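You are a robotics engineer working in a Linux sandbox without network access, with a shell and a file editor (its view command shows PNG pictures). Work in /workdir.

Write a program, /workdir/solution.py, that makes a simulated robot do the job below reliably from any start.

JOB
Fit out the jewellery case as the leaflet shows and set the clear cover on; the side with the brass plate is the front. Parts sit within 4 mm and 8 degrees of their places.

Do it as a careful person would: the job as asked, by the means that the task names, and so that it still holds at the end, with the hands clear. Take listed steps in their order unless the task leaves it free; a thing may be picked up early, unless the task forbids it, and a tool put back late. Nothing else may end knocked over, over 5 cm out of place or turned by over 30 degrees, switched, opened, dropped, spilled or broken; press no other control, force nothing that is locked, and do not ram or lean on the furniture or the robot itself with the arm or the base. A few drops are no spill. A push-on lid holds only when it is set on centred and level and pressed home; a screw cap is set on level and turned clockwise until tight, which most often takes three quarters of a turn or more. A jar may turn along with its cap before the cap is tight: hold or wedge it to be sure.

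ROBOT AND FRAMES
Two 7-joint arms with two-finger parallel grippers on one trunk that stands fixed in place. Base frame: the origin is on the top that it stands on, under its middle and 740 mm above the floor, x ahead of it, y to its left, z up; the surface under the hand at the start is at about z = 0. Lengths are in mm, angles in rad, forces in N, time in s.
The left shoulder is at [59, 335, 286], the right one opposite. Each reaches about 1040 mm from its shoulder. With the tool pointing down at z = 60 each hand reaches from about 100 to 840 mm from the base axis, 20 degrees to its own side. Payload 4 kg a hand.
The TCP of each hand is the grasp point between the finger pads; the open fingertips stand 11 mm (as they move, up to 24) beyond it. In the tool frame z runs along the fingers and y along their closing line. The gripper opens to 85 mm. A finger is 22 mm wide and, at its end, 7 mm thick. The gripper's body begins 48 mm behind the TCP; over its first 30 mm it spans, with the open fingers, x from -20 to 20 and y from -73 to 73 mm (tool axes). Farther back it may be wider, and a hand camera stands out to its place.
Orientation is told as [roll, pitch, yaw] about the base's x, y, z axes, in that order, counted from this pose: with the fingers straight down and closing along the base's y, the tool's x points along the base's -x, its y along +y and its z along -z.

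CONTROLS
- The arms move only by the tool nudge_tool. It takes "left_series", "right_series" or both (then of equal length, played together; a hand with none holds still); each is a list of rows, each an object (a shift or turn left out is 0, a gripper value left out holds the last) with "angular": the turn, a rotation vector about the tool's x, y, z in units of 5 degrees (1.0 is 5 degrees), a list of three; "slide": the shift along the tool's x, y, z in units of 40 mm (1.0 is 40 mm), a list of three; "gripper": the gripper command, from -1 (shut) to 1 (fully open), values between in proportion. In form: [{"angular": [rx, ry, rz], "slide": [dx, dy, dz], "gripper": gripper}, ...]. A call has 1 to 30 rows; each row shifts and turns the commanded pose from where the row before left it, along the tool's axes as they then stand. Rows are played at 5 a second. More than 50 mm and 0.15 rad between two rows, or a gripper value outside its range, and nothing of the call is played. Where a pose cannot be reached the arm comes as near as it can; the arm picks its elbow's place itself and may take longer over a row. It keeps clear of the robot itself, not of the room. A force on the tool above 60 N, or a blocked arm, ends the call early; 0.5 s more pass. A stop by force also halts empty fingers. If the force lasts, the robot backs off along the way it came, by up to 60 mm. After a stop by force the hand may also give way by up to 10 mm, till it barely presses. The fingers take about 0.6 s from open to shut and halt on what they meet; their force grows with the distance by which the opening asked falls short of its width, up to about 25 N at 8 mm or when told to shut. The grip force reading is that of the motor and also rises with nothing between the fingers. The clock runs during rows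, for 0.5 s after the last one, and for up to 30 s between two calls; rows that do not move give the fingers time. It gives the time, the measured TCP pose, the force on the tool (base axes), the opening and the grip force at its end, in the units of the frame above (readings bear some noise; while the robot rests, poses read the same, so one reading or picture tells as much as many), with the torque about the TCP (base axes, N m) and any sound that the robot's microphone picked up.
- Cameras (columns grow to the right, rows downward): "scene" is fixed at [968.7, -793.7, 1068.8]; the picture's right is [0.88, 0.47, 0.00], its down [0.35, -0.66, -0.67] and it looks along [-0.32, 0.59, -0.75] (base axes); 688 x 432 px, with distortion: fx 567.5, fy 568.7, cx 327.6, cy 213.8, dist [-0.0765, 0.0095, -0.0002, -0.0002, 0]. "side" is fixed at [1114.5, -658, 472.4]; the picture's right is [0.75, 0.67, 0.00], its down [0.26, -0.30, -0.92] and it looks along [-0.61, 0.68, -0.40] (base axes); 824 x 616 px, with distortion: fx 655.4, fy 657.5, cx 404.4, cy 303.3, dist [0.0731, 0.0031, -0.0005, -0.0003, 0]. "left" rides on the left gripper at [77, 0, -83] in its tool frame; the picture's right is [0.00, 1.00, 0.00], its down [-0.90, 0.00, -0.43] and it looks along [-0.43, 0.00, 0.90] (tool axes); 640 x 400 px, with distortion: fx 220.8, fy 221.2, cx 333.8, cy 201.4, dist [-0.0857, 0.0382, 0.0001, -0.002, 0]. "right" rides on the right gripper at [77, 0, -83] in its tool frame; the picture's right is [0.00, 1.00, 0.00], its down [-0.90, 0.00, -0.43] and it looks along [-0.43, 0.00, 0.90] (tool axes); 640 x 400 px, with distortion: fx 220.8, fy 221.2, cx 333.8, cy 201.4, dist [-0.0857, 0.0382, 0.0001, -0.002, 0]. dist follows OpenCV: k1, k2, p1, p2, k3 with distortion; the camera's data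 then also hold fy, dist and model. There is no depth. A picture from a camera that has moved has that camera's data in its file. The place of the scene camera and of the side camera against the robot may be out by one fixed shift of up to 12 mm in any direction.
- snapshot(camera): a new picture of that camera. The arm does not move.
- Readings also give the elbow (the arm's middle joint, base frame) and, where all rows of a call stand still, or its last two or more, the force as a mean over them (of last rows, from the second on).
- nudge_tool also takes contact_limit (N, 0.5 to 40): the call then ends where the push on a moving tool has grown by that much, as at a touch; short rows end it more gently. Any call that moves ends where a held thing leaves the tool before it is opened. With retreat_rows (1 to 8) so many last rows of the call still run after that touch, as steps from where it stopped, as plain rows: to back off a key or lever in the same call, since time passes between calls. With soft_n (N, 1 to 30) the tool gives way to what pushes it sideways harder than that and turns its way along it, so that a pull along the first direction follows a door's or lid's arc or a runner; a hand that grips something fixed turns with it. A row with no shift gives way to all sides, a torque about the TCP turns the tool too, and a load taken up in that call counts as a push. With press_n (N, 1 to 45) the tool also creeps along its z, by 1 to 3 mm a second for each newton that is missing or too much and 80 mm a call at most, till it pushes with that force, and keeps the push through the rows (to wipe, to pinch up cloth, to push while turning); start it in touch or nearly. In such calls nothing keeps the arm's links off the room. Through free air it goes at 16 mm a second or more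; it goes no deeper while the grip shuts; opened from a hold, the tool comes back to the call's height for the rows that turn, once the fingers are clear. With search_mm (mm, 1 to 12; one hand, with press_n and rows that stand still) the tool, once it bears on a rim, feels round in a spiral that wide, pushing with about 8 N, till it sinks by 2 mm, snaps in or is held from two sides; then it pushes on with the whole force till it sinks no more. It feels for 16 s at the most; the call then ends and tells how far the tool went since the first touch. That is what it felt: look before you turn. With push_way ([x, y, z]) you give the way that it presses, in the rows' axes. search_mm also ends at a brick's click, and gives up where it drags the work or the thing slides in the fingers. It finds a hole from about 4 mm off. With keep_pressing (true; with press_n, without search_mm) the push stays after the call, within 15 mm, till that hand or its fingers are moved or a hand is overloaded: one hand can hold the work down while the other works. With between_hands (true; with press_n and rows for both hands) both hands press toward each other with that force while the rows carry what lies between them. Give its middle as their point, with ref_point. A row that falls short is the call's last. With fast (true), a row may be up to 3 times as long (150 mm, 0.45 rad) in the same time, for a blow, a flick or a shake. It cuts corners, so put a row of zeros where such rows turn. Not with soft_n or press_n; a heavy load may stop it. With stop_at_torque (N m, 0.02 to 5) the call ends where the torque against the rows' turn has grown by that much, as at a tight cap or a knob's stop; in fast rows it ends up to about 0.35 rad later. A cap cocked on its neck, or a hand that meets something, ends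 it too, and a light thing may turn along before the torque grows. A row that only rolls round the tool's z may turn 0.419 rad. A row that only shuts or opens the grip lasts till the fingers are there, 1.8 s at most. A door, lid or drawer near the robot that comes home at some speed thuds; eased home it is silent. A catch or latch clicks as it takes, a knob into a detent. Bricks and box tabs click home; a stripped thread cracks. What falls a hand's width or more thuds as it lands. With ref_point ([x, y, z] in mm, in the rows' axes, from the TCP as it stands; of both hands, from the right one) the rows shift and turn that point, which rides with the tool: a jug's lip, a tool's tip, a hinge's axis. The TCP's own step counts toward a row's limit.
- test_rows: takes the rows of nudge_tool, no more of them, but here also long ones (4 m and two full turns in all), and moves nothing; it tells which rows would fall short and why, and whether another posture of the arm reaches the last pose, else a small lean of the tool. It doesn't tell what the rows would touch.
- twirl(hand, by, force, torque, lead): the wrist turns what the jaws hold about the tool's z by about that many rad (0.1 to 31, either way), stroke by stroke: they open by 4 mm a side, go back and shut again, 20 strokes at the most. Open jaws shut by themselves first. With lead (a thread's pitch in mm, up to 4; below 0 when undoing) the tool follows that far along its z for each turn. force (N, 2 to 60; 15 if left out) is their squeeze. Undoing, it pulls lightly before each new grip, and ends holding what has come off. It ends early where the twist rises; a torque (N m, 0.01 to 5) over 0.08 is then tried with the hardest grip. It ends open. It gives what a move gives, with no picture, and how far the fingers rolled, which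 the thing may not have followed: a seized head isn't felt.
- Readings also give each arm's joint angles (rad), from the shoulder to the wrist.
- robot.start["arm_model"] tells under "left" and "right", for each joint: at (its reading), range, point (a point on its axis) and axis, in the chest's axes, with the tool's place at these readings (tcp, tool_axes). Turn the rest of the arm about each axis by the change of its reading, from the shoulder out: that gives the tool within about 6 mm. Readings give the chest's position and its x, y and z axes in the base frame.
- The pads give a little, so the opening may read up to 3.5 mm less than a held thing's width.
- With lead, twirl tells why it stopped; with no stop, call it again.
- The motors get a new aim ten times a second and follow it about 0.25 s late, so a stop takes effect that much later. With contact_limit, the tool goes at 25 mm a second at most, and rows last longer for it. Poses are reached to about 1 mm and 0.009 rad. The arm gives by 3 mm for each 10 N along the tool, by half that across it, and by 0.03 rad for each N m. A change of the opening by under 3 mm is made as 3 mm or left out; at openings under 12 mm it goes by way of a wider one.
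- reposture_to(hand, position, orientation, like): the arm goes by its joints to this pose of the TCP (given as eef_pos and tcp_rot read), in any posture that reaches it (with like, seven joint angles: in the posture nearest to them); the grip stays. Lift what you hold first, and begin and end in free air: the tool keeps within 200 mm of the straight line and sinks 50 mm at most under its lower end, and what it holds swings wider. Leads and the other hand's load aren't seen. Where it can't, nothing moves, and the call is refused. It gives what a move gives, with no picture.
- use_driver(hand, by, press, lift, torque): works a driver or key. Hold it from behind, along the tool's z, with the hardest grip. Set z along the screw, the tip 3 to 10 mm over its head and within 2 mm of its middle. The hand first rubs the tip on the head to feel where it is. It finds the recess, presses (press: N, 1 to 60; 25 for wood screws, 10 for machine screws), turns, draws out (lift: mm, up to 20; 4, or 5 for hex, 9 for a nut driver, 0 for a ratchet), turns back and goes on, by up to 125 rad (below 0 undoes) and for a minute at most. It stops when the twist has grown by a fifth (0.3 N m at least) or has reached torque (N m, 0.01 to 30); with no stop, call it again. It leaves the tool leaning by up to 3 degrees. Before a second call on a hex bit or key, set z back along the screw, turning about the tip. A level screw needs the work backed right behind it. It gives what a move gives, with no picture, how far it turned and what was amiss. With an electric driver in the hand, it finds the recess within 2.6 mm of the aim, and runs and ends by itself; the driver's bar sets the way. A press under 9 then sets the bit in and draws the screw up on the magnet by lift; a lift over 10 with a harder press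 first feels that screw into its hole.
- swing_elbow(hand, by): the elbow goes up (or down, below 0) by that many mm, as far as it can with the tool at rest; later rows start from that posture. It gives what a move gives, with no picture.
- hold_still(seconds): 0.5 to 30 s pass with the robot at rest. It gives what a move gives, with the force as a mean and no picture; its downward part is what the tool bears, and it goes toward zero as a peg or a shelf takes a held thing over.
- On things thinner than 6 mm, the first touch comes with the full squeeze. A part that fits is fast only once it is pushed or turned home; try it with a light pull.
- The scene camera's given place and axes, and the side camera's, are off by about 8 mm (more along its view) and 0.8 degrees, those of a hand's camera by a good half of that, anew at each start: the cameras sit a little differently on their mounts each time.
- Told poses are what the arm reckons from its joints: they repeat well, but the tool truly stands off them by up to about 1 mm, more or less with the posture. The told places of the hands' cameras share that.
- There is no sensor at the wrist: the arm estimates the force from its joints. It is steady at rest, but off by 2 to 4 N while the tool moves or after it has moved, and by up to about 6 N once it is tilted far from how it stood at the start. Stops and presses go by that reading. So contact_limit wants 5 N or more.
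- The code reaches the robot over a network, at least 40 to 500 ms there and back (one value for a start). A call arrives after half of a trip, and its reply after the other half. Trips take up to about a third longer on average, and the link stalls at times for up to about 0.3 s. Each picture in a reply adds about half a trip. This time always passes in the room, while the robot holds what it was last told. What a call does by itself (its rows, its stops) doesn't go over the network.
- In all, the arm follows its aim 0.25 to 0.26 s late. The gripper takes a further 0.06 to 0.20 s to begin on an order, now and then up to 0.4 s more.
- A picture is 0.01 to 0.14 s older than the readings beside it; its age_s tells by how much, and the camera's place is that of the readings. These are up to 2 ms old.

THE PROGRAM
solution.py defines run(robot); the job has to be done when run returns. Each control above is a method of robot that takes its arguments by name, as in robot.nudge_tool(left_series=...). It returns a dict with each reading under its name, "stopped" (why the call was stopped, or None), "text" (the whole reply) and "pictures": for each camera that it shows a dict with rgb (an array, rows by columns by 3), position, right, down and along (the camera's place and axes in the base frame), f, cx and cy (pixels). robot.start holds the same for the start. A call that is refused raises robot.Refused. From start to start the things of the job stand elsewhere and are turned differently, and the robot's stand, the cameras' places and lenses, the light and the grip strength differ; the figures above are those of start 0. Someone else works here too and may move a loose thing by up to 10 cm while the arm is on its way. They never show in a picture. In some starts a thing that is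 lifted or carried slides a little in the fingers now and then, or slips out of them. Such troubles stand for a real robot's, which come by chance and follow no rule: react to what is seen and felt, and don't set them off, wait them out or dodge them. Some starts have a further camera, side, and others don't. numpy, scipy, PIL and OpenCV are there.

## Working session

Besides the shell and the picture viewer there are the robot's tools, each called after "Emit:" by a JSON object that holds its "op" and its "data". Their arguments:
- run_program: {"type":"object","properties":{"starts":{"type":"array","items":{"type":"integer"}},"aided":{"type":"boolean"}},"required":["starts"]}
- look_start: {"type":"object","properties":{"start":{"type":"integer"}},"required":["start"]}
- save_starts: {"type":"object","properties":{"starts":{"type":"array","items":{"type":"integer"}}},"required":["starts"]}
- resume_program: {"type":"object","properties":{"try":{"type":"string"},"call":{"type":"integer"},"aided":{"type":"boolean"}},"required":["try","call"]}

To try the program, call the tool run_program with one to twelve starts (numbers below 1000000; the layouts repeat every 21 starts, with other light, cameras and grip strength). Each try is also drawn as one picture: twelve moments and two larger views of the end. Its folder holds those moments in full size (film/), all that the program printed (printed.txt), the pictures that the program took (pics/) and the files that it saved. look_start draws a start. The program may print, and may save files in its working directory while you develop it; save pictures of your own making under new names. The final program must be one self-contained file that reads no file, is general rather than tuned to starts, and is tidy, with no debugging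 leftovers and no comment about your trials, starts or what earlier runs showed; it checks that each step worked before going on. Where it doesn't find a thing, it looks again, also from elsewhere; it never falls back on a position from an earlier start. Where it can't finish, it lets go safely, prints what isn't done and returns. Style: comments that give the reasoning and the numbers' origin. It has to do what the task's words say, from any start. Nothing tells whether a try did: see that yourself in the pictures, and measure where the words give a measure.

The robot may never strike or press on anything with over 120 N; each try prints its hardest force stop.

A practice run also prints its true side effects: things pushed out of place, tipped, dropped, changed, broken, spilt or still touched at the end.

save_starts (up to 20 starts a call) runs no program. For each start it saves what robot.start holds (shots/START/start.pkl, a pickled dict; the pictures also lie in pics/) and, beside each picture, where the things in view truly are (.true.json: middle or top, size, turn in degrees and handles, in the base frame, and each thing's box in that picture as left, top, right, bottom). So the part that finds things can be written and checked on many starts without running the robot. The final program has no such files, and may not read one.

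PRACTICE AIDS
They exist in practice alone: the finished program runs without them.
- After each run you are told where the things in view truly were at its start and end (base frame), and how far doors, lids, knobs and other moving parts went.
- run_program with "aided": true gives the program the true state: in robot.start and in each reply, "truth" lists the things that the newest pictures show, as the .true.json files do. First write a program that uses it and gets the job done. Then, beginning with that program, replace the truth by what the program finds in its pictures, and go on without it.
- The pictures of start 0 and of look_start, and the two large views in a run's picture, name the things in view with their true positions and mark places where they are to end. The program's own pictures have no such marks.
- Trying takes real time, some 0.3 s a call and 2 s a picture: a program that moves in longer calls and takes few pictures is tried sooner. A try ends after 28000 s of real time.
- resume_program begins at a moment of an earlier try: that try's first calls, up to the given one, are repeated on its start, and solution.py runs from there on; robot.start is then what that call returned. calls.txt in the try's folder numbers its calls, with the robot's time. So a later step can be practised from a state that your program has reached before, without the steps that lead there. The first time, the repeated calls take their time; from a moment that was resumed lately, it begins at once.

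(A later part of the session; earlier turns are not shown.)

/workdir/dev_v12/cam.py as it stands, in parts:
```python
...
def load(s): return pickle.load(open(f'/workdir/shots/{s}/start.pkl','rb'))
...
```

Emit:
{"op": "run_program", "data": {"starts": [224,225,226,227,228,229,230,231,232,233,234,242]}}

```text
start 224: the program ran to its end; ended at 766 s after 572 calls; force stops 0; side effects: none; picture: runs/038_start224/film.png
truly, at the start (base frame, mm): jewellery case middle [491.0, 3.0, 19.0], turned 94.0 degrees; long divider middle [345.0, 265.0, 18.0], turned 90.0 degrees; short divider middle [495.0, 180.0, 18.0], turned 180.0 degrees; short divider middle [495.0, 230.0, 18.0], turned 180.0 degrees; short divider middle [495.0, 280.0, 18.0], turned 180.0 degrees; ring roll middle [543.0, -375.0, 25.0], turned -90.0 degrees; ring roll middle [560.0, -316.0, 25.0], turned 180.0 degrees; ring roll middle [560.0, -254.0, 25.0], turned 90.0 degrees; ring roll middle [559.0, -156.0, 24.0], turned -127.0 degrees; watch pillow middle [584.0, 346.0, 25.0], turned -58.0 degrees; watch pillow middle [396.0, 334.0, 25.0], turned -137.0 degrees; ring cone middle [495.0, -285.0, 30.0], turned 180.0 degrees; case cover middle [382.0, -285.0, 47.0], turned 90.0 degrees; cover board middle [450.0, -285.0, 3.0], turned 90.0 degrees; divider rack middle [450.0, 265.0, 8.0], turned 90.0 degrees; case leaflet middle [172.0, -5.0, 133.0], turned 91.0 degrees
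truly, at the end (base frame, mm): jewellery case middle [491.0, -2.0, 19.0], turned 94.0 degrees; long divider middle [491.0, -2.0, 24.0], turned 94.0 degrees; short divider middle [487.0, 48.0, 24.0], turned -176.0 degrees; short divider middle [494.0, -53.0, 24.0], turned -176.0 degrees; short divider middle [491.0, -3.0, 24.0], turned -176.0 degrees; ring roll middle [542.0, -24.0, 31.0], turned -86.0 degrees; ring roll middle [534.0, 77.0, 31.0], turned 95.0 degrees; ring roll middle [511.0, -26.0, 31.0], turned 94.0 degrees; ring roll middle [503.0, 75.0, 31.0], turned -86.0 degrees; watch pillow middle [463.0, -81.0, 31.0], turned -86.0 degrees; watch pillow middle [456.0, 19.0, 31.0], turned -86.0 degrees; ring cone middle [530.0, -76.0, 36.0], turned -86.0 degrees; case cover middle [491.0, -3.0, 53.0], turned 94.0 degrees; purple t-shirt middle [275.0, -544.0, 40.0], its own corners (two of the hem, then the upper outer ends) [[279.0, -464.0, 6.0], [298.0, -539.0, 5.0], [177.0, -560.0, 5.0], [348.0, -484.0, 7.0]], the middle of its top edge [223.0, -634.0, 5.0], 17% lying open; blue jeans middle [269.0, 514.0, 40.0], its own corners (two of the hem, then the upper outer ends) [[400.0, 538.0, 45.0], [294.0, 614.0, 29.0], [190.0, 614.0, 6.0], [243.0, 516.0, 10.0]], the middle of its top edge [185.0, 529.0, 5.0], 22% lying open; returns basket middle [265.0, -535.0, 43.0], turned 180.0 degrees
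the right arm was stopped in row 3 (right hand): the held thing left the tool
The case is fitted out and covered.

start 225: the program ran to its end; ended at 982 s after 680 calls; force stops 1, the hardest at 60 N; side effects: none; picture: runs/038_start225/film.png
truly, at the start (base frame, mm): jewellery case middle [585.0, 198.0, 19.0], turned 163.0 degrees; long divider middle [445.0, 465.0, 18.0], turned 90.0 degrees; short divider middle [595.0, 380.0, 18.0], turned 180.0 degrees; short divider middle [595.0, 430.0, 18.0], turned 180.0 degrees; short divider middle [595.0, 480.0, 18.0], turned 180.0 degrees; ring roll middle [611.0, -177.0, 25.0], turned -62.0 degrees; ring roll middle [660.0, -116.0, 25.0], turned 180.0 degrees; ring roll middle [660.0, -54.0, 25.0], turned 90.0 degrees; ring roll middle [661.0, 50.0, 23.0], turned -74.0 degrees; watch pillow middle [626.0, 540.0, 25.0], turned -124.0 degrees; watch pillow middle [519.0, 540.0, 25.0], turned 143.0 degrees; ring cone middle [679.0, -197.0, 30.0], turned -22.0 degrees; case cover middle [482.0, -85.0, 47.0], turned 90.0 degrees; case leaflet middle [275.0, 238.0, 133.0], turned 92.0 degrees; divider rack middle [550.0, 465.0, 8.0], turned 90.0 degrees; cover board middle [550.0, -85.0, 3.0], turned 90.0 degrees
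truly, at the end (base frame, mm): jewellery case middle [586.0, 198.0, 19.0], turned 163.0 degrees; long divider middle [586.0, 198.0, 24.0], turned -17.0 degrees; short divider middle [586.0, 198.0, 24.0], turned -107.0 degrees; short divider middle [634.0, 183.0, 24.0], turned -107.0 degrees; short divider middle [537.0, 213.0, 24.0], turned -107.0 degrees; ring roll middle [518.0, 237.0, 31.0], turned 163.0 degrees; ring roll middle [527.0, 267.0, 31.0], turned 163.0 degrees; ring roll middle [615.0, 208.0, 31.0], turned 164.0 degrees; ring roll middle [625.0, 238.0, 31.0], turned -17.0 degrees; watch pillow middle [553.0, 173.0, 31.0], turned 163.0 degrees; watch pillow middle [650.0, 143.0, 31.0], turned -17.0 degrees; ring cone middle [669.0, 207.0, 36.0], turned -17.0 degrees; case cover middle [585.0, 199.0, 53.0], turned 163.0 degrees; blue jeans middle [369.0, 714.0, 40.0], its own corners (two of the hem, then the upper outer ends) [[500.0, 738.0, 45.0], [394.0, 814.0, 29.0], [290.0, 814.0, 6.0], [343.0, 716.0, 10.0]], the middle of its top edge [285.0, 729.0, 5.0], 22% lying open; purple t-shirt middle [375.0, -344.0, 40.0], its own corners (two of the hem, then the upper outer ends) [[379.0, -264.0, 6.0], [398.0, -339.0, 5.0], [277.0, -360.0, 5.0], [448.0, -284.0, 7.0]], the middle of its top edge [323.0, -434.0, 5.0], 17% lying open; orders basket middle [365.0, 715.0, 43.0], turned 180.0 degrees
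the right arm was stopped in row 4 (right hand): the held thing left the tool
the ring cone is not where it was
The case is fitted out and covered.

start 226: the program ran to its end; ended at 964 s after 654 calls; force stops 0; side effects: none; picture: runs/038_start226/film.png
truly, at the start (base frame, mm): jewellery case middle [519.0, -25.0, 19.0], turned -171.0 degrees; long divider middle [445.0, 265.0, 18.0], turned 90.0 degrees; short divider middle [595.0, 180.0, 18.0], turned 180.0 degrees; short divider middle [595.0, 230.0, 18.0], turned 180.0 degrees; short divider middle [595.0, 280.0, 18.0], turned 180.0 degrees; ring roll middle [615.0, -395.0, 25.0], turned -39.0 degrees; ring roll middle [675.0, -298.0, 25.0], turned 99.0 degrees; ring roll middle [697.0, -240.0, 25.0], turned 9.0 degrees; ring roll middle [660.0, -192.0, 25.0], turned 180.0 degrees; watch pillow middle [617.0, 330.0, 25.0], turned -1.0 degrees; watch pillow middle [550.0, 350.0, 25.0], turned 90.0 degrees; ring cone middle [595.0, -285.0, 30.0], turned 180.0 degrees; case cover middle [482.0, -285.0, 47.0], turned 90.0 degrees; case leaflet middle [272.0, -88.0, 133.0], turned 92.0 degrees; divider rack middle [550.0, 265.0, 8.0], turned 90.0 degrees; cover board middle [550.0, -285.0, 3.0], turned 90.0 degrees
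truly, at the end (base frame, mm): jewellery case middle [521.0, -25.0, 19.0], turned -171.0 degrees; long divider middle [521.0, -25.0, 24.0], turned 9.0 degrees; short divider middle [471.0, -32.0, 24.0], turned 99.0 degrees; short divider middle [572.0, -17.0, 24.0], turned 99.0 degrees; short divider middle [521.0, -24.0, 24.0], turned 99.0 degrees; ring roll middle [544.0, -2.0, 31.0], turned 9.0 degrees; ring roll middle [540.0, 29.0, 31.0], turned -171.0 degrees; ring roll middle [444.0, -19.0, 31.0], turned -171.0 degrees; ring roll middle [439.0, 13.0, 31.0], turned -172.0 degrees; watch pillow middle [501.0, -61.0, 31.0], turned -171.0 degrees; watch pillow middle [603.0, -45.0, 31.0], turned 9.0 degrees; ring cone middle [592.0, 20.0, 36.0], turned -170.0 degrees; case cover middle [522.0, -24.0, 53.0], turned -171.0 degrees; purple t-shirt middle [375.0, -544.0, 40.0], its own corners (two of the hem, then the upper outer ends) [[379.0, -464.0, 6.0], [398.0, -539.0, 5.0], [277.0, -560.0, 5.0], [448.0, -484.0, 7.0]], the middle of its top edge [323.0, -634.0, 5.0], 17% lying open; blue jeans middle [369.0, 514.0, 40.0], its own corners (two of the hem, then the upper outer ends) [[500.0, 538.0, 45.0], [394.0, 614.0, 29.0], [290.0, 614.0, 6.0], [343.0, 516.0, 10.0]], the middle of its top edge [285.0, 529.0, 5.0], 22% lying open; orders basket middle [365.0, 515.0, 43.0], turned 180.0 degrees
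the long divider did not go in
The case is fitted out and covered.

start 227: the program ran to its end; ended at 872 s after 619 calls; force stops 0; side effects: none; picture: runs/038_start227/film.png
truly, at the start (base frame, mm): jewellery case middle [549.0, 205.0, 19.0], turned 92.0 degrees; long divider middle [445.0, 465.0, 18.0], turned 90.0 degrees; short divider middle [595.0, 380.0, 18.0], turned 180.0 degrees; short divider middle [595.0, 430.0, 18.0], turned 180.0 degrees; short divider middle [595.0, 480.0, 18.0], turned 180.0 degrees; ring roll middle [705.0, -176.0, 24.0], turned 38.0 degrees; ring roll middle [600.0, -175.0, 25.0], turned 32.0 degrees; ring roll middle [660.0, -54.0, 25.0], turned 90.0 degrees; ring roll middle [650.0, 53.0, 22.0], turned -160.0 degrees; watch pillow middle [677.0, 562.0, 25.0], turned 28.0 degrees; watch pillow middle [504.0, 559.0, 25.0], turned 74.0 degrees; ring cone middle [595.0, -85.0, 30.0], turned 180.0 degrees; case cover middle [482.0, -85.0, 47.0], turned 90.0 degrees; purple t-shirt middle [375.0, -344.0, 40.0], its own corners (two of the hem, then the upper outer ends) [[379.0, -264.0, 6.0], [398.0, -339.0, 5.0], [277.0, -360.0, 5.0], [448.0, -284.0, 7.0]], the middle of its top edge [323.0, -434.0, 5.0], 17% lying open; divider rack middle [550.0, 465.0, 8.0], turned 90.0 degrees; returns basket middle [365.0, -335.0, 43.0], turned 180.0 degrees
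truly, at the end (base frame, mm): jewellery case middle [548.0, 203.0, 19.0], turned 92.0 degrees; long divider middle [549.0, 203.0, 24.0], turned -88.0 degrees; short divider middle [548.0, 203.0, 24.0], turned -178.0 degrees; short divider middle [550.0, 152.0, 24.0], turned -178.0 degrees; short divider middle [547.0, 254.0, 24.0], turned -178.0 degrees; ring roll middle [564.0, 279.0, 31.0], turned 92.0 degrees; ring roll middle [595.0, 281.0, 31.0], turned 92.0 degrees; ring roll middle [567.0, 178.0, 31.0], turned 92.0 degrees; ring roll middle [599.0, 179.0, 31.0], turned -88.0 degrees; watch pillow middle [517.0, 126.0, 31.0], turned 92.0 degrees; watch pillow middle [516.0, 227.0, 31.0], turned 92.0 degrees; ring cone middle [584.0, 128.0, 36.0], turned -88.0 degrees; case cover middle [549.0, 203.0, 53.0], turned 92.0 degrees; blue jeans middle [369.0, 714.0, 40.0], its own corners (two of the hem, then the upper outer ends) [[500.0, 738.0, 45.0], [394.0, 814.0, 29.0], [290.0, 814.0, 6.0], [343.0, 716.0, 10.0]], the middle of its top edge [285.0, 729.0, 5.0], 22% lying open; purple t-shirt middle [375.0, -344.0, 40.0], its own corners (two of the hem, then the upper outer ends) [[379.0, -264.0, 6.0], [398.0, -339.0, 5.0], [277.0, -360.0, 5.0], [448.0, -284.0, 7.0]], the middle of its top edge [323.0, -434.0, 5.0], 17% lying open; orders basket middle [365.0, 715.0, 43.0], turned 180.0 degrees
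the right arm was stopped in row 5 (right hand): the held thing left the tool
The case is fitted out and covered.

start 228: the program ran to its end; ended at 782 s after 551 calls; force stops 0; side effects: none; picture: runs/038_start228/film.png
truly, at the start (base frame, mm): jewellery case middle [472.0, -50.0, 19.0], turned 89.0 degrees; long divider middle [345.0, 215.0, 18.0], turned 90.0 degrees; short divider middle [495.0, 130.0, 18.0], turned 180.0 degrees; short divider middle [495.0, 180.0, 18.0], turned 180.0 degrees; short divider middle [495.0, 230.0, 18.0], turned 180.0 degrees; ring roll middle [587.0, -421.0, 25.0], turned 90.0 degrees; ring roll middle [525.0, -324.0, 25.0], turned 62.0 degrees; ring roll middle [586.0, -297.0, 25.0], turned 90.0 degrees; ring roll middle [540.0, -225.0, 25.0], turned -135.0 degrees; watch pillow middle [550.0, 300.0, 25.0], turned 90.0 degrees; watch pillow middle [402.0, 284.0, 25.0], turned -138.0 degrees; ring cone middle [526.0, -394.0, 30.0], turned 1.0 degrees; case cover middle [408.0, -329.0, 47.0], turned 90.0 degrees; divider rack middle [450.0, 215.0, 8.0], turned 90.0 degrees; cover board middle [476.0, -329.0, 3.0], turned 90.0 degrees; case leaflet middle [167.0, 13.0, 133.0], turned 89.0 degrees
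truly, at the end (base frame, mm): jewellery case middle [471.0, -59.0, 19.0], turned 89.0 degrees; long divider middle [472.0, -59.0, 24.0], turned 89.0 degrees; short divider middle [472.0, -8.0, 24.0], turned 179.0 degrees; short divider middle [471.0, -110.0, 24.0], turned 179.0 degrees; short divider middle [472.0, -59.0, 24.0], turned 180.0 degrees; ring roll middle [489.0, -85.0, 31.0], turned 89.0 degrees; ring roll middle [522.0, 18.0, 31.0], turned 89.0 degrees; ring roll middle [521.0, -85.0, 31.0], turned 90.0 degrees; ring roll middle [491.0, 18.0, 31.0], turned -90.0 degrees; watch pillow middle [438.0, -134.0, 31.0], turned 89.0 degrees; watch pillow middle [437.0, -34.0, 31.0], turned -90.0 degrees; ring cone middle [505.0, -136.0, 36.0], turned 89.0 degrees; case cover middle [472.0, -59.0, 53.0], turned 89.0 degrees; purple t-shirt middle [275.0, -594.0, 40.0], its own corners (two of the hem, then the upper outer ends) [[279.0, -514.0, 6.0], [298.0, -589.0, 5.0], [176.0, -610.0, 5.0], [348.0, -534.0, 7.0]], the middle of its top edge [223.0, -684.0, 5.0], 17% lying open; blue jeans middle [269.0, 464.0, 40.0], its own corners (two of the hem, then the upper outer ends) [[400.0, 488.0, 45.0], [294.0, 564.0, 29.0], [190.0, 564.0, 6.0], [243.0, 466.0, 10.0]], the middle of its top edge [185.0, 479.0, 5.0], 22% lying open; returns basket middle [265.0, -585.0, 43.0], turned 180.0 degrees
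the ring roll is not where it was
The case is fitted out and covered.

start 229: the program ran to its end; ended at 1398 s after 756 calls; force stops 0; side effects: none; picture: runs/038_start229/film.png
truly, at the start (base frame, mm): jewellery case middle [496.0, -9.0, 19.0], turned 85.0 degrees; long divider middle [445.0, 265.0, 18.0], turned 90.0 degrees; short divider middle [595.0, 180.0, 18.0], turned 180.0 degrees; short divider middle [595.0, 230.0, 18.0], turned 180.0 degrees; short divider middle [595.0, 280.0, 18.0], turned 180.0 degrees; ring roll middle [642.0, -394.0, 25.0], turned -167.0 degrees; ring roll middle [665.0, -302.0, 25.0], turned 98.0 degrees; ring roll middle [688.0, -237.0, 25.0], turned -53.0 degrees; ring roll middle [660.0, -148.0, 23.0], turned 46.0 degrees; watch pillow middle [650.0, 350.0, 25.0], turned 90.0 degrees; watch pillow middle [550.0, 350.0, 25.0], turned 90.0 degrees; ring cone middle [595.0, -285.0, 30.0], turned 180.0 degrees; case cover middle [482.0, -285.0, 47.0], turned 90.0 degrees; divider rack middle [550.0, 265.0, 8.0], turned 90.0 degrees; cover board middle [550.0, -285.0, 3.0], turned 90.0 degrees; case leaflet middle [272.0, -45.0, 133.0], turned 87.0 degrees
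truly, at the end (base frame, mm): jewellery case middle [499.0, -13.0, 19.0], turned 84.0 degrees; long divider middle [499.0, -13.0, 24.0], turned -96.0 degrees; short divider middle [593.0, 198.0, 18.0], turned 179.0 degrees; short divider middle [494.0, -64.0, 24.0], turned 174.0 degrees; short divider middle [499.0, -13.0, 24.0], turned 174.0 degrees; ring roll middle [642.0, -394.0, 25.0], turned -167.0 degrees; ring roll middle [665.0, -302.0, 25.0], turned 98.0 degrees; ring roll middle [688.0, -237.0, 25.0], turned -53.0 degrees; ring roll middle [660.0, -148.0, 23.0], turned 46.0 degrees; watch pillow middle [647.0, 351.0, 25.0], turned 90.0 degrees; watch pillow middle [501.0, 326.0, 25.0], turned 88.0 degrees; ring cone middle [595.0, -285.0, 30.0], turned 180.0 degrees; case cover middle [482.0, -285.0, 47.0], turned 90.0 degrees; purple t-shirt middle [375.0, -544.0, 40.0], its own corners (two of the hem, then the upper outer ends) [[379.0, -464.0, 6.0], [398.0, -539.0, 5.0], [277.0, -560.0, 5.0], [448.0, -484.0, 7.0]], the middle of its top edge [323.0, -634.0, 5.0], 17% lying open; blue jeans middle [369.0, 514.0, 40.0], its own corners (two of the hem, then the upper outer ends) [[500.0, 538.0, 45.0], [394.0, 614.0, 29.0], [290.0, 614.0, 6.0], [343.0, 516.0, 10.0]], the middle of its top edge [285.0, 529.0, 5.0], 22% lying open; returns basket middle [365.0, -535.0, 43.0], turned 180.0 degrees
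the long divider did not go in
the left arm was stopped in row 2 (left hand): the held thing left the tool
the short divider could not be passed to the other hand
the short divider did not go in
the short divider did not go in
the short divider did not go in
the short divider did not go in
the short divider did not go in
the short divider did not go in
Not in place: short divider, ring roll, ring roll, ring roll, ring roll, ring cone, watch pillow, watch pillow, cover.

start 230: the program ran to its end; ended at 959 s after 699 calls; force stops 0; side effects: none; picture: runs/038_start230/film.png
truly, at the start (base frame, mm): jewellery case middle [512.0, -10.0, 19.0], turned 95.0 degrees; long divider middle [345.0, 265.0, 18.0], turned 90.0 degrees; short divider middle [495.0, 180.0, 18.0], turned 180.0 degrees; short divider middle [495.0, 230.0, 18.0], turned 180.0 degrees; short divider middle [495.0, 280.0, 18.0], turned 180.0 degrees; ring roll middle [595.0, -344.0, 25.0], turned 93.0 degrees; ring roll middle [505.0, -372.0, 25.0], turned -122.0 degrees; ring roll middle [599.0, -233.0, 25.0], turned -111.0 degrees; ring roll middle [530.0, -184.0, 25.0], turned -72.0 degrees; watch pillow middle [613.0, 392.0, 22.0], turned -172.0 degrees; watch pillow middle [468.0, 332.0, 25.0], turned -98.0 degrees; ring cone middle [504.0, -277.0, 30.0], turned 179.0 degrees; case cover middle [391.0, -275.0, 47.0], turned 89.0 degrees; cover board middle [459.0, -277.0, 3.0], turned 89.0 degrees; divider rack middle [450.0, 265.0, 8.0], turned 90.0 degrees; case leaflet middle [177.0, -2.0, 133.0], turned 90.0 degrees
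truly, at the end (base frame, mm): jewellery case middle [513.0, -16.0, 19.0], turned 95.0 degrees; long divider middle [513.0, -16.0, 24.0], turned 95.0 degrees; short divider middle [508.0, 34.0, 24.0], turned -175.0 degrees; short divider middle [518.0, -67.0, 24.0], turned -175.0 degrees; short divider middle [513.0, -16.0, 24.0], turned -175.0 degrees; ring roll middle [556.0, 63.0, 31.0], turned -85.0 degrees; ring roll middle [533.0, -40.0, 31.0], turned -85.0 degrees; ring roll middle [525.0, 62.0, 31.0], turned -84.0 degrees; ring roll middle [564.0, -37.0, 31.0], turned -85.0 degrees; watch pillow middle [477.0, 5.0, 31.0], turned -85.0 degrees; watch pillow middle [487.0, -95.0, 31.0], turned -86.0 degrees; ring cone middle [554.0, -89.0, 36.0], turned -85.0 degrees; case cover middle [514.0, -16.0, 53.0], turned 95.0 degrees; purple t-shirt middle [275.0, -544.0, 40.0], its own corners (two of the hem, then the upper outer ends) [[279.0, -464.0, 6.0], [298.0, -539.0, 5.0], [177.0, -560.0, 5.0], [348.0, -484.0, 7.0]], the middle of its top edge [223.0, -634.0, 5.0], 17% lying open; blue jeans middle [269.0, 514.0, 40.0], its own corners (two of the hem, then the upper outer ends) [[400.0, 538.0, 45.0], [294.0, 614.0, 29.0], [190.0, 614.0, 6.0], [243.0, 516.0, 10.0]], the middle of its top edge [185.0, 529.0, 5.0], 22% lying open; returns basket middle [265.0, -535.0, 43.0], turned 180.0 degrees
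the ring roll slipped out of the fingers
the ring roll did not go in
The case is fitted out and covered.

start 231: the program ran to its end; ended at 740 s after 532 calls; force stops 0; side effects: none; picture: runs/038_start231/film.png
truly, at the start (base frame, mm): jewellery case middle [520.0, -14.0, 19.0], turned -176.0 degrees; long divider middle [345.0, 265.0, 18.0], turned 90.0 degrees; short divider middle [495.0, 180.0, 18.0], turned 180.0 degrees; short divider middle [495.0, 230.0, 18.0], turned 180.0 degrees; short divider middle [495.0, 280.0, 18.0], turned 180.0 degrees; ring roll middle [600.0, -368.0, 25.0], turned -66.0 degrees; ring roll middle [597.0, -275.0, 25.0], turned -82.0 degrees; ring roll middle [533.0, -155.0, 25.0], turned 93.0 degrees; ring roll middle [583.0, -188.0, 25.0], turned 174.0 degrees; watch pillow middle [610.0, 318.0, 23.0], turned -178.0 degrees; watch pillow middle [450.0, 350.0, 25.0], turned 90.0 degrees; ring cone middle [509.0, -274.0, 30.0], turned 174.0 degrees; case cover middle [396.0, -263.0, 47.0], turned 84.0 degrees; divider rack middle [450.0, 265.0, 8.0], turned 90.0 degrees; cover board middle [464.0, -270.0, 3.0], turned 84.0 degrees; case leaflet middle [179.0, -61.0, 133.0], turned 89.0 degrees
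truly, at the end (base frame, mm): jewellery case middle [522.0, -14.0, 19.0], turned -177.0 degrees; long divider middle [521.0, -14.0, 24.0], turned 3.0 degrees; short divider middle [471.0, -17.0, 24.0], turned 93.0 degrees; short divider middle [573.0, -11.0, 24.0], turned 93.0 degrees; short divider middle [522.0, -14.0, 24.0], turned 94.0 degrees; ring roll middle [442.0, 30.0, 31.0], turned 4.0 degrees; ring roll middle [544.0, 37.0, 31.0], turned 4.0 degrees; ring roll middle [546.0, 5.0, 31.0], turned -177.0 degrees; ring roll middle [444.0, -1.0, 31.0], turned -177.0 degrees; watch pillow middle [599.0, -43.0, 31.0], turned -176.0 degrees; watch pillow middle [499.0, -49.0, 31.0], turned 4.0 degrees; ring cone middle [596.0, 25.0, 36.0], turned -177.0 degrees; case cover middle [522.0, -13.0, 53.0], turned -176.0 degrees; purple t-shirt middle [275.0, -544.0, 40.0], its own corners (two of the hem, then the upper outer ends) [[279.0, -464.0, 6.0], [298.0, -539.0, 5.0], [177.0, -560.0, 5.0], [348.0, -484.0, 7.0]], the middle of its top edge [223.0, -634.0, 5.0], 17% lying open; blue jeans middle [269.0, 514.0, 40.0], its own corners (two of the hem, then the upper outer ends) [[400.0, 538.0, 45.0], [294.0, 614.0, 29.0], [190.0, 614.0, 6.0], [243.0, 516.0, 10.0]], the middle of its top edge [185.0, 529.0, 5.0], 22% lying open; returns basket middle [265.0, -535.0, 43.0], turned 180.0 degrees
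The case is fitted out and covered.

start 232: the program ran to its end; ended at 884 s after 626 calls; force stops 0; side effects: none; picture: runs/038_start232/film.png
truly, at the start (base frame, mm): jewellery case middle [593.0, 181.0, 19.0], turned -14.0 degrees; long divider middle [445.0, 465.0, 18.0], turned 90.0 degrees; short divider middle [595.0, 380.0, 18.0], turned 180.0 degrees; short divider middle [595.0, 430.0, 18.0], turned 180.0 degrees; short divider middle [595.0, 480.0, 18.0], turned 180.0 degrees; ring roll middle [660.0, -178.0, 25.0], turned 90.0 degrees; ring roll middle [660.0, -116.0, 25.0], turned 180.0 degrees; ring roll middle [660.0, -54.0, 25.0], turned 90.0 degrees; ring roll middle [660.0, 8.0, 25.0], turned 180.0 degrees; watch pillow middle [711.0, 578.0, 23.0], turned -20.0 degrees; watch pillow middle [639.0, 535.0, 25.0], turned 2.0 degrees; ring cone middle [595.0, -85.0, 30.0], turned 180.0 degrees; case cover middle [482.0, -85.0, 47.0], turned 90.0 degrees; case leaflet middle [275.0, 225.0, 133.0], turned 92.0 degrees; cover board middle [550.0, -85.0, 3.0], turned 90.0 degrees; divider rack middle [550.0, 465.0, 8.0], turned 90.0 degrees
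truly, at the end (base frame, mm): jewellery case middle [591.0, 181.0, 19.0], turned -14.0 degrees; long divider middle [591.0, 181.0, 24.0], turned -13.0 degrees; short divider middle [641.0, 169.0, 24.0], turned 76.0 degrees; short divider middle [591.0, 181.0, 24.0], turned 76.0 degrees; short divider middle [542.0, 193.0, 24.0], turned 76.0 degrees; ring roll middle [554.0, 139.0, 31.0], turned 166.0 degrees; ring roll middle [661.0, 146.0, 31.0], turned 167.0 degrees; ring roll middle [653.0, 117.0, 31.0], turned 167.0 degrees; ring roll middle [561.0, 169.0, 31.0], turned 166.0 degrees; watch pillow middle [622.0, 207.0, 31.0], turned -14.0 degrees; watch pillow middle [526.0, 230.0, 31.0], turned -13.0 degrees; ring cone middle [510.0, 166.0, 36.0], turned 166.0 degrees; case cover middle [591.0, 182.0, 53.0], turned 166.0 degrees; blue jeans middle [369.0, 714.0, 40.0], its own corners (two of the hem, then the upper outer ends) [[500.0, 738.0, 45.0], [394.0, 814.0, 29.0], [290.0, 814.0, 6.0], [343.0, 716.0, 10.0]], the middle of its top edge [285.0, 729.0, 5.0], 22% lying open; purple t-shirt middle [375.0, -344.0, 40.0], its own corners (two of the hem, then the upper outer ends) [[379.0, -264.0, 6.0], [398.0, -339.0, 5.0], [277.0, -360.0, 5.0], [448.0, -284.0, 7.0]], the middle of its top edge [323.0, -434.0, 5.0], 17% lying open; orders basket middle [365.0, 715.0, 43.0], turned 180.0 degrees
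the cover did not go in
The case is fitted out and covered.

start 233: the program ran to its end; ended at 706 s after 540 calls; force stops 0; side effects: none; picture: runs/038_start233/film.png
truly, at the start (base frame, mm): jewellery case middle [530.0, 7.0, 19.0], turned -179.0 degrees; long divider middle [344.0, 251.0, 18.0], turned 89.0 degrees; short divider middle [492.0, 163.0, 18.0], turned 179.0 degrees; short divider middle [493.0, 213.0, 18.0], turned 179.0 degrees; short divider middle [494.0, 263.0, 18.0], turned 179.0 degrees; ring roll middle [515.0, -391.0, 25.0], turned -163.0 degrees; ring roll middle [607.0, -348.0, 23.0], turned -160.0 degrees; ring roll middle [560.0, -254.0, 25.0], turned 90.0 degrees; ring roll middle [541.0, -170.0, 25.0], turned -119.0 degrees; watch pillow middle [533.0, 319.0, 25.0], turned 38.0 degrees; watch pillow middle [451.0, 334.0, 25.0], turned 89.0 degrees; ring cone middle [495.0, -285.0, 30.0], turned 180.0 degrees; case cover middle [382.0, -285.0, 47.0], turned 90.0 degrees; cover board middle [450.0, -285.0, 3.0], turned 90.0 degrees; divider rack middle [449.0, 249.0, 8.0], turned 89.0 degrees; case leaflet middle [177.0, 18.0, 133.0], turned 92.0 degrees
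truly, at the end (base frame, mm): jewellery case middle [535.0, 8.0, 19.0], turned -178.0 degrees; long divider middle [535.0, 9.0, 24.0], turned 2.0 degrees; short divider middle [484.0, 7.0, 24.0], turned 92.0 degrees; short divider middle [535.0, 8.0, 24.0], turned 92.0 degrees; short divider middle [586.0, 10.0, 24.0], turned 92.0 degrees; ring roll middle [457.0, 55.0, 31.0], turned 1.0 degrees; ring roll middle [458.0, 24.0, 31.0], turned 1.0 degrees; ring roll middle [560.0, 59.0, 31.0], turned -179.0 degrees; ring roll middle [560.0, 27.0, 31.0], turned 2.0 degrees; watch pillow middle [612.0, -23.0, 31.0], turned 2.0 degrees; watch pillow middle [512.0, -26.0, 31.0], turned 2.0 degrees; ring cone middle [611.0, 45.0, 36.0], turned -178.0 degrees; case cover middle [536.0, 9.0, 53.0], turned -178.0 degrees; purple t-shirt middle [275.0, -544.0, 40.0], its own corners (two of the hem, then the upper outer ends) [[279.0, -464.0, 6.0], [298.0, -539.0, 5.0], [177.0, -560.0, 5.0], [348.0, -484.0, 7.0]], the middle of its top edge [223.0, -634.0, 5.0], 17% lying open; blue jeans middle [269.0, 514.0, 40.0], its own corners (two of the hem, then the upper outer ends) [[400.0, 538.0, 45.0], [294.0, 614.0, 29.0], [190.0, 614.0, 6.0], [243.0, 516.0, 10.0]], the middle of its top edge [185.0, 529.0, 5.0], 22% lying open; orders basket middle [265.0, 515.0, 43.0], turned 180.0 degrees
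The case is fitted out and covered.

start 234: the program ran to its end; ended at 818 s after 595 calls; force stops 0; side effects: none; picture: runs/038_start234/film.png
truly, at the start (base frame, mm): jewellery case middle [543.0, 178.0, 19.0], turned -84.0 degrees; long divider middle [445.0, 465.0, 18.0], turned 90.0 degrees; short divider middle [595.0, 380.0, 18.0], turned 180.0 degrees; short divider middle [595.0, 430.0, 18.0], turned 180.0 degrees; short divider middle [595.0, 480.0, 18.0], turned 180.0 degrees; ring roll middle [605.0, -183.0, 25.0], turned -82.0 degrees; ring roll middle [734.0, -127.0, 15.0], turned 72.0 degrees; ring roll middle [681.0, -48.0, 25.0], turned -97.0 degrees; ring roll middle [678.0, 24.0, 25.0], turned -75.0 degrees; watch pillow middle [630.0, 533.0, 25.0], turned -56.0 degrees; watch pillow middle [550.0, 550.0, 25.0], turned 90.0 degrees; ring cone middle [595.0, -85.0, 30.0], turned 180.0 degrees; case cover middle [482.0, -85.0, 47.0], turned 90.0 degrees; cover board middle [550.0, -85.0, 3.0], turned 90.0 degrees; divider rack middle [550.0, 465.0, 8.0], turned 90.0 degrees; case leaflet middle [284.0, 238.0, 133.0], turned 91.0 degrees
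truly, at the end (base frame, mm): jewellery case middle [543.0, 185.0, 19.0], turned -83.0 degrees; long divider middle [543.0, 185.0, 24.0], turned -83.0 degrees; short divider middle [537.0, 235.0, 24.0], turned -173.0 degrees; short divider middle [544.0, 185.0, 24.0], turned -173.0 degrees; short divider middle [550.0, 134.0, 24.0], turned -173.0 degrees; ring roll middle [491.0, 204.0, 31.0], turned -83.0 degrees; ring roll middle [536.0, 106.0, 31.0], turned 97.0 degrees; ring roll middle [503.0, 104.0, 31.0], turned -83.0 degrees; ring roll middle [523.0, 209.0, 31.0], turned -83.0 degrees; watch pillow middle [567.0, 265.0, 31.0], turned -83.0 degrees; watch pillow middle [580.0, 163.0, 31.0], turned 97.0 degrees; ring cone middle [500.0, 256.0, 36.0], turned -83.0 degrees; case cover middle [542.0, 185.0, 53.0], turned 97.0 degrees; blue jeans middle [369.0, 715.0, 40.0], its own corners (two of the hem, then the upper outer ends) [[500.0, 738.0, 45.0], [394.0, 814.0, 29.0], [290.0, 814.0, 6.0], [343.0, 716.0, 10.0]], the middle of its top edge [285.0, 729.0, 5.0], 22% lying open; purple t-shirt middle [375.0, -344.0, 40.0], its own corners (two of the hem, then the upper outer ends) [[379.0, -264.0, 6.0], [398.0, -339.0, 5.0], [277.0, -360.0, 5.0], [448.0, -283.0, 7.0]], the middle of its top edge [323.0, -434.0, 5.0], 17% lying open; orders basket middle [365.0, 715.0, 43.0], turned -180.0 degrees
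The case is fitted out and covered.

start 242: the program ran to its end; ended at 805 s after 530 calls; force stops 0; side effects: none; picture: runs/038_start242/film.png
truly, at the start (base frame, mm): jewellery case middle [525.0, -9.0, 19.0], turned 90.0 degrees; long divider middle [345.0, 265.0, 18.0], turned 90.0 degrees; short divider middle [495.0, 180.0, 18.0], turned -180.0 degrees; short divider middle [495.0, 230.0, 18.0], turned -180.0 degrees; short divider middle [495.0, 280.0, 18.0], turned -180.0 degrees; ring roll middle [604.0, -420.0, 21.0], turned 93.0 degrees; ring roll middle [533.0, -367.0, 25.0], turned 44.0 degrees; ring roll middle [568.0, -242.0, 25.0], turned 91.0 degrees; ring roll middle [511.0, -182.0, 25.0], turned -30.0 degrees; watch pillow middle [510.0, 356.0, 25.0], turned -24.0 degrees; watch pillow middle [404.0, 341.0, 25.0], turned -76.0 degrees; ring cone middle [503.0, -274.0, 30.0], turned -179.0 degrees; case cover middle [390.0, -276.0, 47.0], turned 91.0 degrees; cover board middle [458.0, -275.0, 3.0], turned 91.0 degrees; divider rack middle [450.0, 265.0, 8.0], turned 90.0 degrees; case leaflet middle [168.0, -12.0, 133.0], turned 93.0 degrees
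truly, at the end (base frame, mm): jewellery case middle [526.0, -16.0, 19.0], turned 91.0 degrees; long divider middle [526.0, -16.0, 24.0], turned 91.0 degrees; short divider middle [526.0, 35.0, 24.0], turned -180.0 degrees; short divider middle [527.0, -67.0, 24.0], turned -179.0 degrees; short divider middle [526.0, -16.0, 24.0], turned -179.0 degrees; ring roll middle [542.0, 61.0, 31.0], turned 90.0 degrees; ring roll middle [544.0, -41.0, 31.0], turned 90.0 degrees; ring roll middle [576.0, -40.0, 31.0], turned 91.0 degrees; ring roll middle [574.0, 61.0, 31.0], turned -90.0 degrees; watch pillow middle [494.0, -93.0, 31.0], turned -89.0 degrees; watch pillow middle [491.0, 8.0, 31.0], turned -90.0 degrees; ring cone middle [560.0, -93.0, 36.0], turned -90.0 degrees; case cover middle [526.0, -16.0, 53.0], turned 90.0 degrees; purple t-shirt middle [275.0, -544.0, 40.0], its own corners (two of the hem, then the upper outer ends) [[279.0, -464.0, 6.0], [298.0, -539.0, 5.0], [177.0, -560.0, 5.0], [348.0, -483.0, 7.0]], the middle of its top edge [223.0, -634.0, 5.0], 17% lying open; blue jeans middle [269.0, 515.0, 40.0], its own corners (two of the hem, then the upper outer ends) [[400.0, 538.0, 45.0], [294.0, 614.0, 29.0], [190.0, 614.0, 6.0], [243.0, 516.0, 10.0]], the middle of its top edge [185.0, 529.0, 5.0], 22% lying open; returns basket middle [265.0, -535.0, 43.0], turned 180.0 degrees
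The case is fitted out and covered.
```

```bash
cd /workdir/runs/038_start229; ls; ls pics | wc -l; ls pics | tail -5; head -c 1500 calls.txt; echo; tail -n 130 calls.txt | cut -c1-170 | head -70
```

```text
calls.txt
film
film.png
pics
printed.txt
solution.py
338
799_left.png
803_left.json
803_left.png
805_left.json
805_left.png
1 1.2 s nudge_tool
2 4.0 s nudge_tool
3 6.8 s nudge_tool
4 8.3 s nudge_tool
5 9.3 s nudge_tool
6 12.1 s nudge_tool
7 14.8 s nudge_tool
8 16.5 s nudge_tool
9 17.5 s nudge_tool
10 18.9 s nudge_tool
11 19.1 s snapshot
12 21.0 s nudge_tool
13 22.0 s nudge_tool
14 22.2 s snapshot
15 24.5 s nudge_tool
16 25.5 s nudge_tool
17 25.8 s snapshot
18 27.6 s nudge_tool
19 28.5 s nudge_tool
20 28.8 s snapshot
21 29.9 s nudge_tool
22 32.6 s nudge_tool
23 36.2 s nudge_tool
24 37.9 s nudge_tool
25 39.3 s nudge_tool
26 39.5 s snapshot
27 41.5 s nudge_tool
28 42.4 s nudge_tool
29 42.6 s snapshot
30 45.7 s nudge_tool
31 47.5 s nudge_tool
32 47.8 s snapshot
33 50.3 s nudge_tool
34 51.2 s nudge_tool
35 51.5 s snapshot
36 57.5 s nudge_tool
37 58.9 s nudge_tool
38 62.5 s nudge_tool
39 64.1 s nudge_tool
40 66.0 s nudge_tool
41 66.3 s snapshot
42 69.4 s nudge_tool
43 71.1 s nudge_tool
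44 71.3 s snapshot
45 73.3 s nudge_tool
46 76.1 s nudge_tool
47 77.0 s nudge_tool
48 77.3 s snapshot
49 80.2 s nudge_tool
50 82.0 s nudge_tool
51 83.2 s nudge_tool
52 83.4 s snapshot
53 86.6 s nudge_tool
54 89.4 s nudge_tool
55 91.9 s nudge_tool
56 95.5 s nudge_tool
57 98.2 s nudge_tool
58 100.0 s nudge_tool
59 100.2 s snapshot
60 102.1 s nudge_tool
61 104.8 s nudge_tool
62 106.6 s nudge_tool
63 107.5 s nudge_tool
64 107.8 s snapshot
65 110.5 s nudge_tool
66 111.6 s nudge_tool
67 111.9 s snapshot
68 114.8 s nudge_tool
69 115.7 s nudge_tool
70 116.0 s snapshot
71 131.0 s nudge_tool
72 133.8 s nudge_tool
73 134.8 s nudge_to
627 1148.4 s nudge_tool
628 1149.4 s nudge_tool
629 1153.6 s nudge_tool
630 1155.1 s nudge_tool
631 1156.5 s nudge_tool
632 1158.8 s nudge_tool
633 1161.7 s nudge_tool
634 1164.6 s nudge_tool
635 1166.8 s nudge_tool
636 1167.8 s nudge_tool
637 1168.0 s snapshot
638 1170.4 s nudge_tool
639 1172.2 s nudge_tool
640 1172.5 s snapshot
641 1175.5 s nudge_tool
642 1177.2 s nudge_tool
643 1177.5 s snapshot
644 1179.4 s nudge_tool
645 1180.3 s nudge_tool
646 1180.6 s snapshot
647 1181.6 s nudge_tool
648 1184.3 s nudge_tool
649 1186.0 s nudge_tool
650 1189.0 s nudge_tool
651 1189.9 s nudge_tool
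652 1191.9 s nudge_tool
653 1192.1 s snapshot
654 1193.9 s nudge_tool
655 1194.9 s nudge_tool
656 1195.1 s snapshot
657 1198.2 s nudge_tool
658 1200.0 s nudge_tool
659 1200.2 s snapshot
660 1202.7 s nudge_tool
661 1204.4 s nudge_tool
662 1204.8 s snapshot
663 1222.9 s nudge_tool
664 1225.1 s nudge_tool
665 1225.3 s snapshot
666 1227.5 s nudge_tool
667 1228.4 s nudge_tool
668 1228.7 s snapshot
669 1230.3 s nudge_tool
670 1231.3 s nudge_tool
671 1231.6 s snapshot
672 1232.8 s nudge_tool
673 1234.8 s nudge_tool
674 1237.2 s nudge_tool
675 1239.0 s nudge_tool
676 1239.2 s snapshot
677 1240.5 s nudge_tool
678 1242.3 s nudge_tool
679 1243.3 s nudge_tool
680 1243.5 s snapshot
681 1244.9 s nudge_tool
682 1245.1 s snapshot
683 1251.0 s nudge_tool
684 1268.2 s nudge_tool
685 1269.1 s nudge_tool
686 1271.3 s nudge_tool
687 1272.5 s nudge_tool
688 1273.7 s nudge_tool
689 1275.2 s nudge_tool
690 1277.1 s nudge_tool
691 1278.0 s nudge_tool
692 1282.1 s nudge_tool
693 1283.8 s nudge_tool
694 1285.2 s nudge_tool
695 1288.2 s nudge_tool
696 1291.7 s nudge_tool
```

View /workdir/runs/038_start229/film.png

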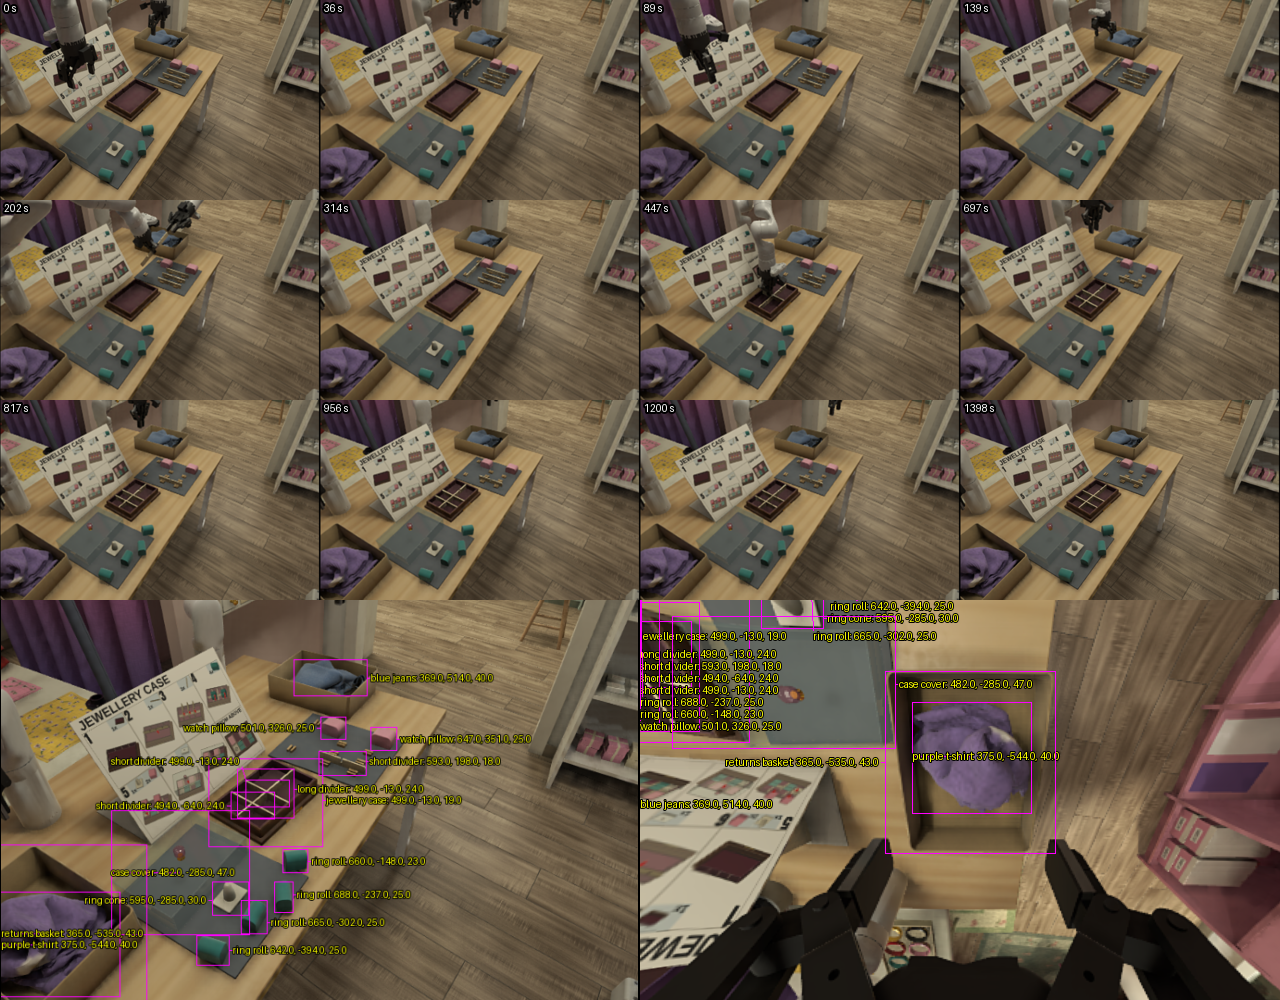

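```bash
cd /workdir/runs/038_start229; python3 - <<'E'
import json,glob,cv2,numpy as np
L=[]
for f in sorted(glob.glob('pics/*.json')):
    d=json.load(open(f));p=d['position']
    L.append((f[5:-5],[round(x) for x in p]))
print([(n,p) for n,p in L if p[2]<330 and int(n.split('_')[0])>280])
E
```

```text
[('283_left', [553, -13, 180]), ('285_left', [553, -14, 166]), ('294_left', [553, -13, 175]), ('297_left', [518, 105, 175]), ('300_left', [498, -125, 175]), ('303_left', [606, 115, 169]), ('307_left', [610, 344, 180]), ('311_left', [651, 230, 170]), ('316_left', [651, 230, 125]), ('320_left', [549, -65, 178]), ('322_left', [548, -66, 166]), ('331_left', [549, -65, 175]), ('334_left', [494, -175, 176]), ('337_left', [514, 54, 175]), ('340_left', [606, 66, 168]), ('343_left', [605, 295, 169]), ('346_left', [650, 179, 169]), ('352_left', [651, 180, 125]), ('391_left', [607, 309, 182]), ('394_left', [605, 79, 182]), ('397_left', [651, 193, 182]), ('404_left', [684, 195, 115]), ('415_left', [449, 256, 165]), ('463_left', [604, 312, 170]), ('466_left', [601, 81, 169]), ('469_left', [649, 195, 169]), ('475_left', [648, 196, 125]), ('479_left', [558, 37, 177]), ('481_left', [558, 37, 165]), ('527_left', [605, 313, 169]), ('530_left', [604, 82, 170]), ('533_left', [649, 198, 170]), ('539_left', [649, 196, 126]), ('543_left', [559, 38, 178]), ('545_left', [557, 37, 167]), ('592_left', [605, 312, 168]), ('595_left', [602, 82, 169]), ('598_left', [649, 197, 169]), ('603_left', [649, 197, 126]), ('607_left', [560, 35, 179]), ('609_left', [559, 34, 166]), ('658_left', [606, 314, 169]), ('661_left', [604, 85, 170]), ('664_left', [649, 200, 170]), ('669_left', [649, 198, 127]), ('673_left', [558, 35, 178]), ('675_left', [556, 36, 166]), ('723_left', [607, 315, 169]), ('726_left', [605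, 86, 170]), ('729_left', [651, 200, 170]), ('734_left', [651, 198, 125]), ('738_left', [562, 33, 178]), ('740_left', [560, 33, 165]), ('787_left', [628, 312, 163]), ('790_left', [623, 82, 163]), ('793_left', [671, 196, 163]), ('799_left', [650, 198, 126]), ('803_left', [564, 32, 179]), ('805_left', [562, 32, 166])]
```

```bash
cd /workdir/runs/038_start229; python3 - <<'E'
import cv2,numpy as np
def c(n,x0=200,x1=470,y0=60,y1=330,z=1.8):
    im=cv2.imread(f'pics/{n}_left.png');im=(255*(im/255)**.75).astype(np.uint8)[y0:y1,x0:x1];im=cv2.resize(im,None,fx=z,fy=z,interpolation=cv2.INTER_CUBIC);cv2.putText(im,str(n),(5,20),0,.6,(0,255,255),2);return im
cv2.imwrite('/workdir/v/f229.jpg',np.vstack([np.hstack([c(n) for n in (343,391,463,466)]),np.hstack([c(n) for n in (322,481,545,805)])]),[1,90])
E
```

```text
(no output)
```

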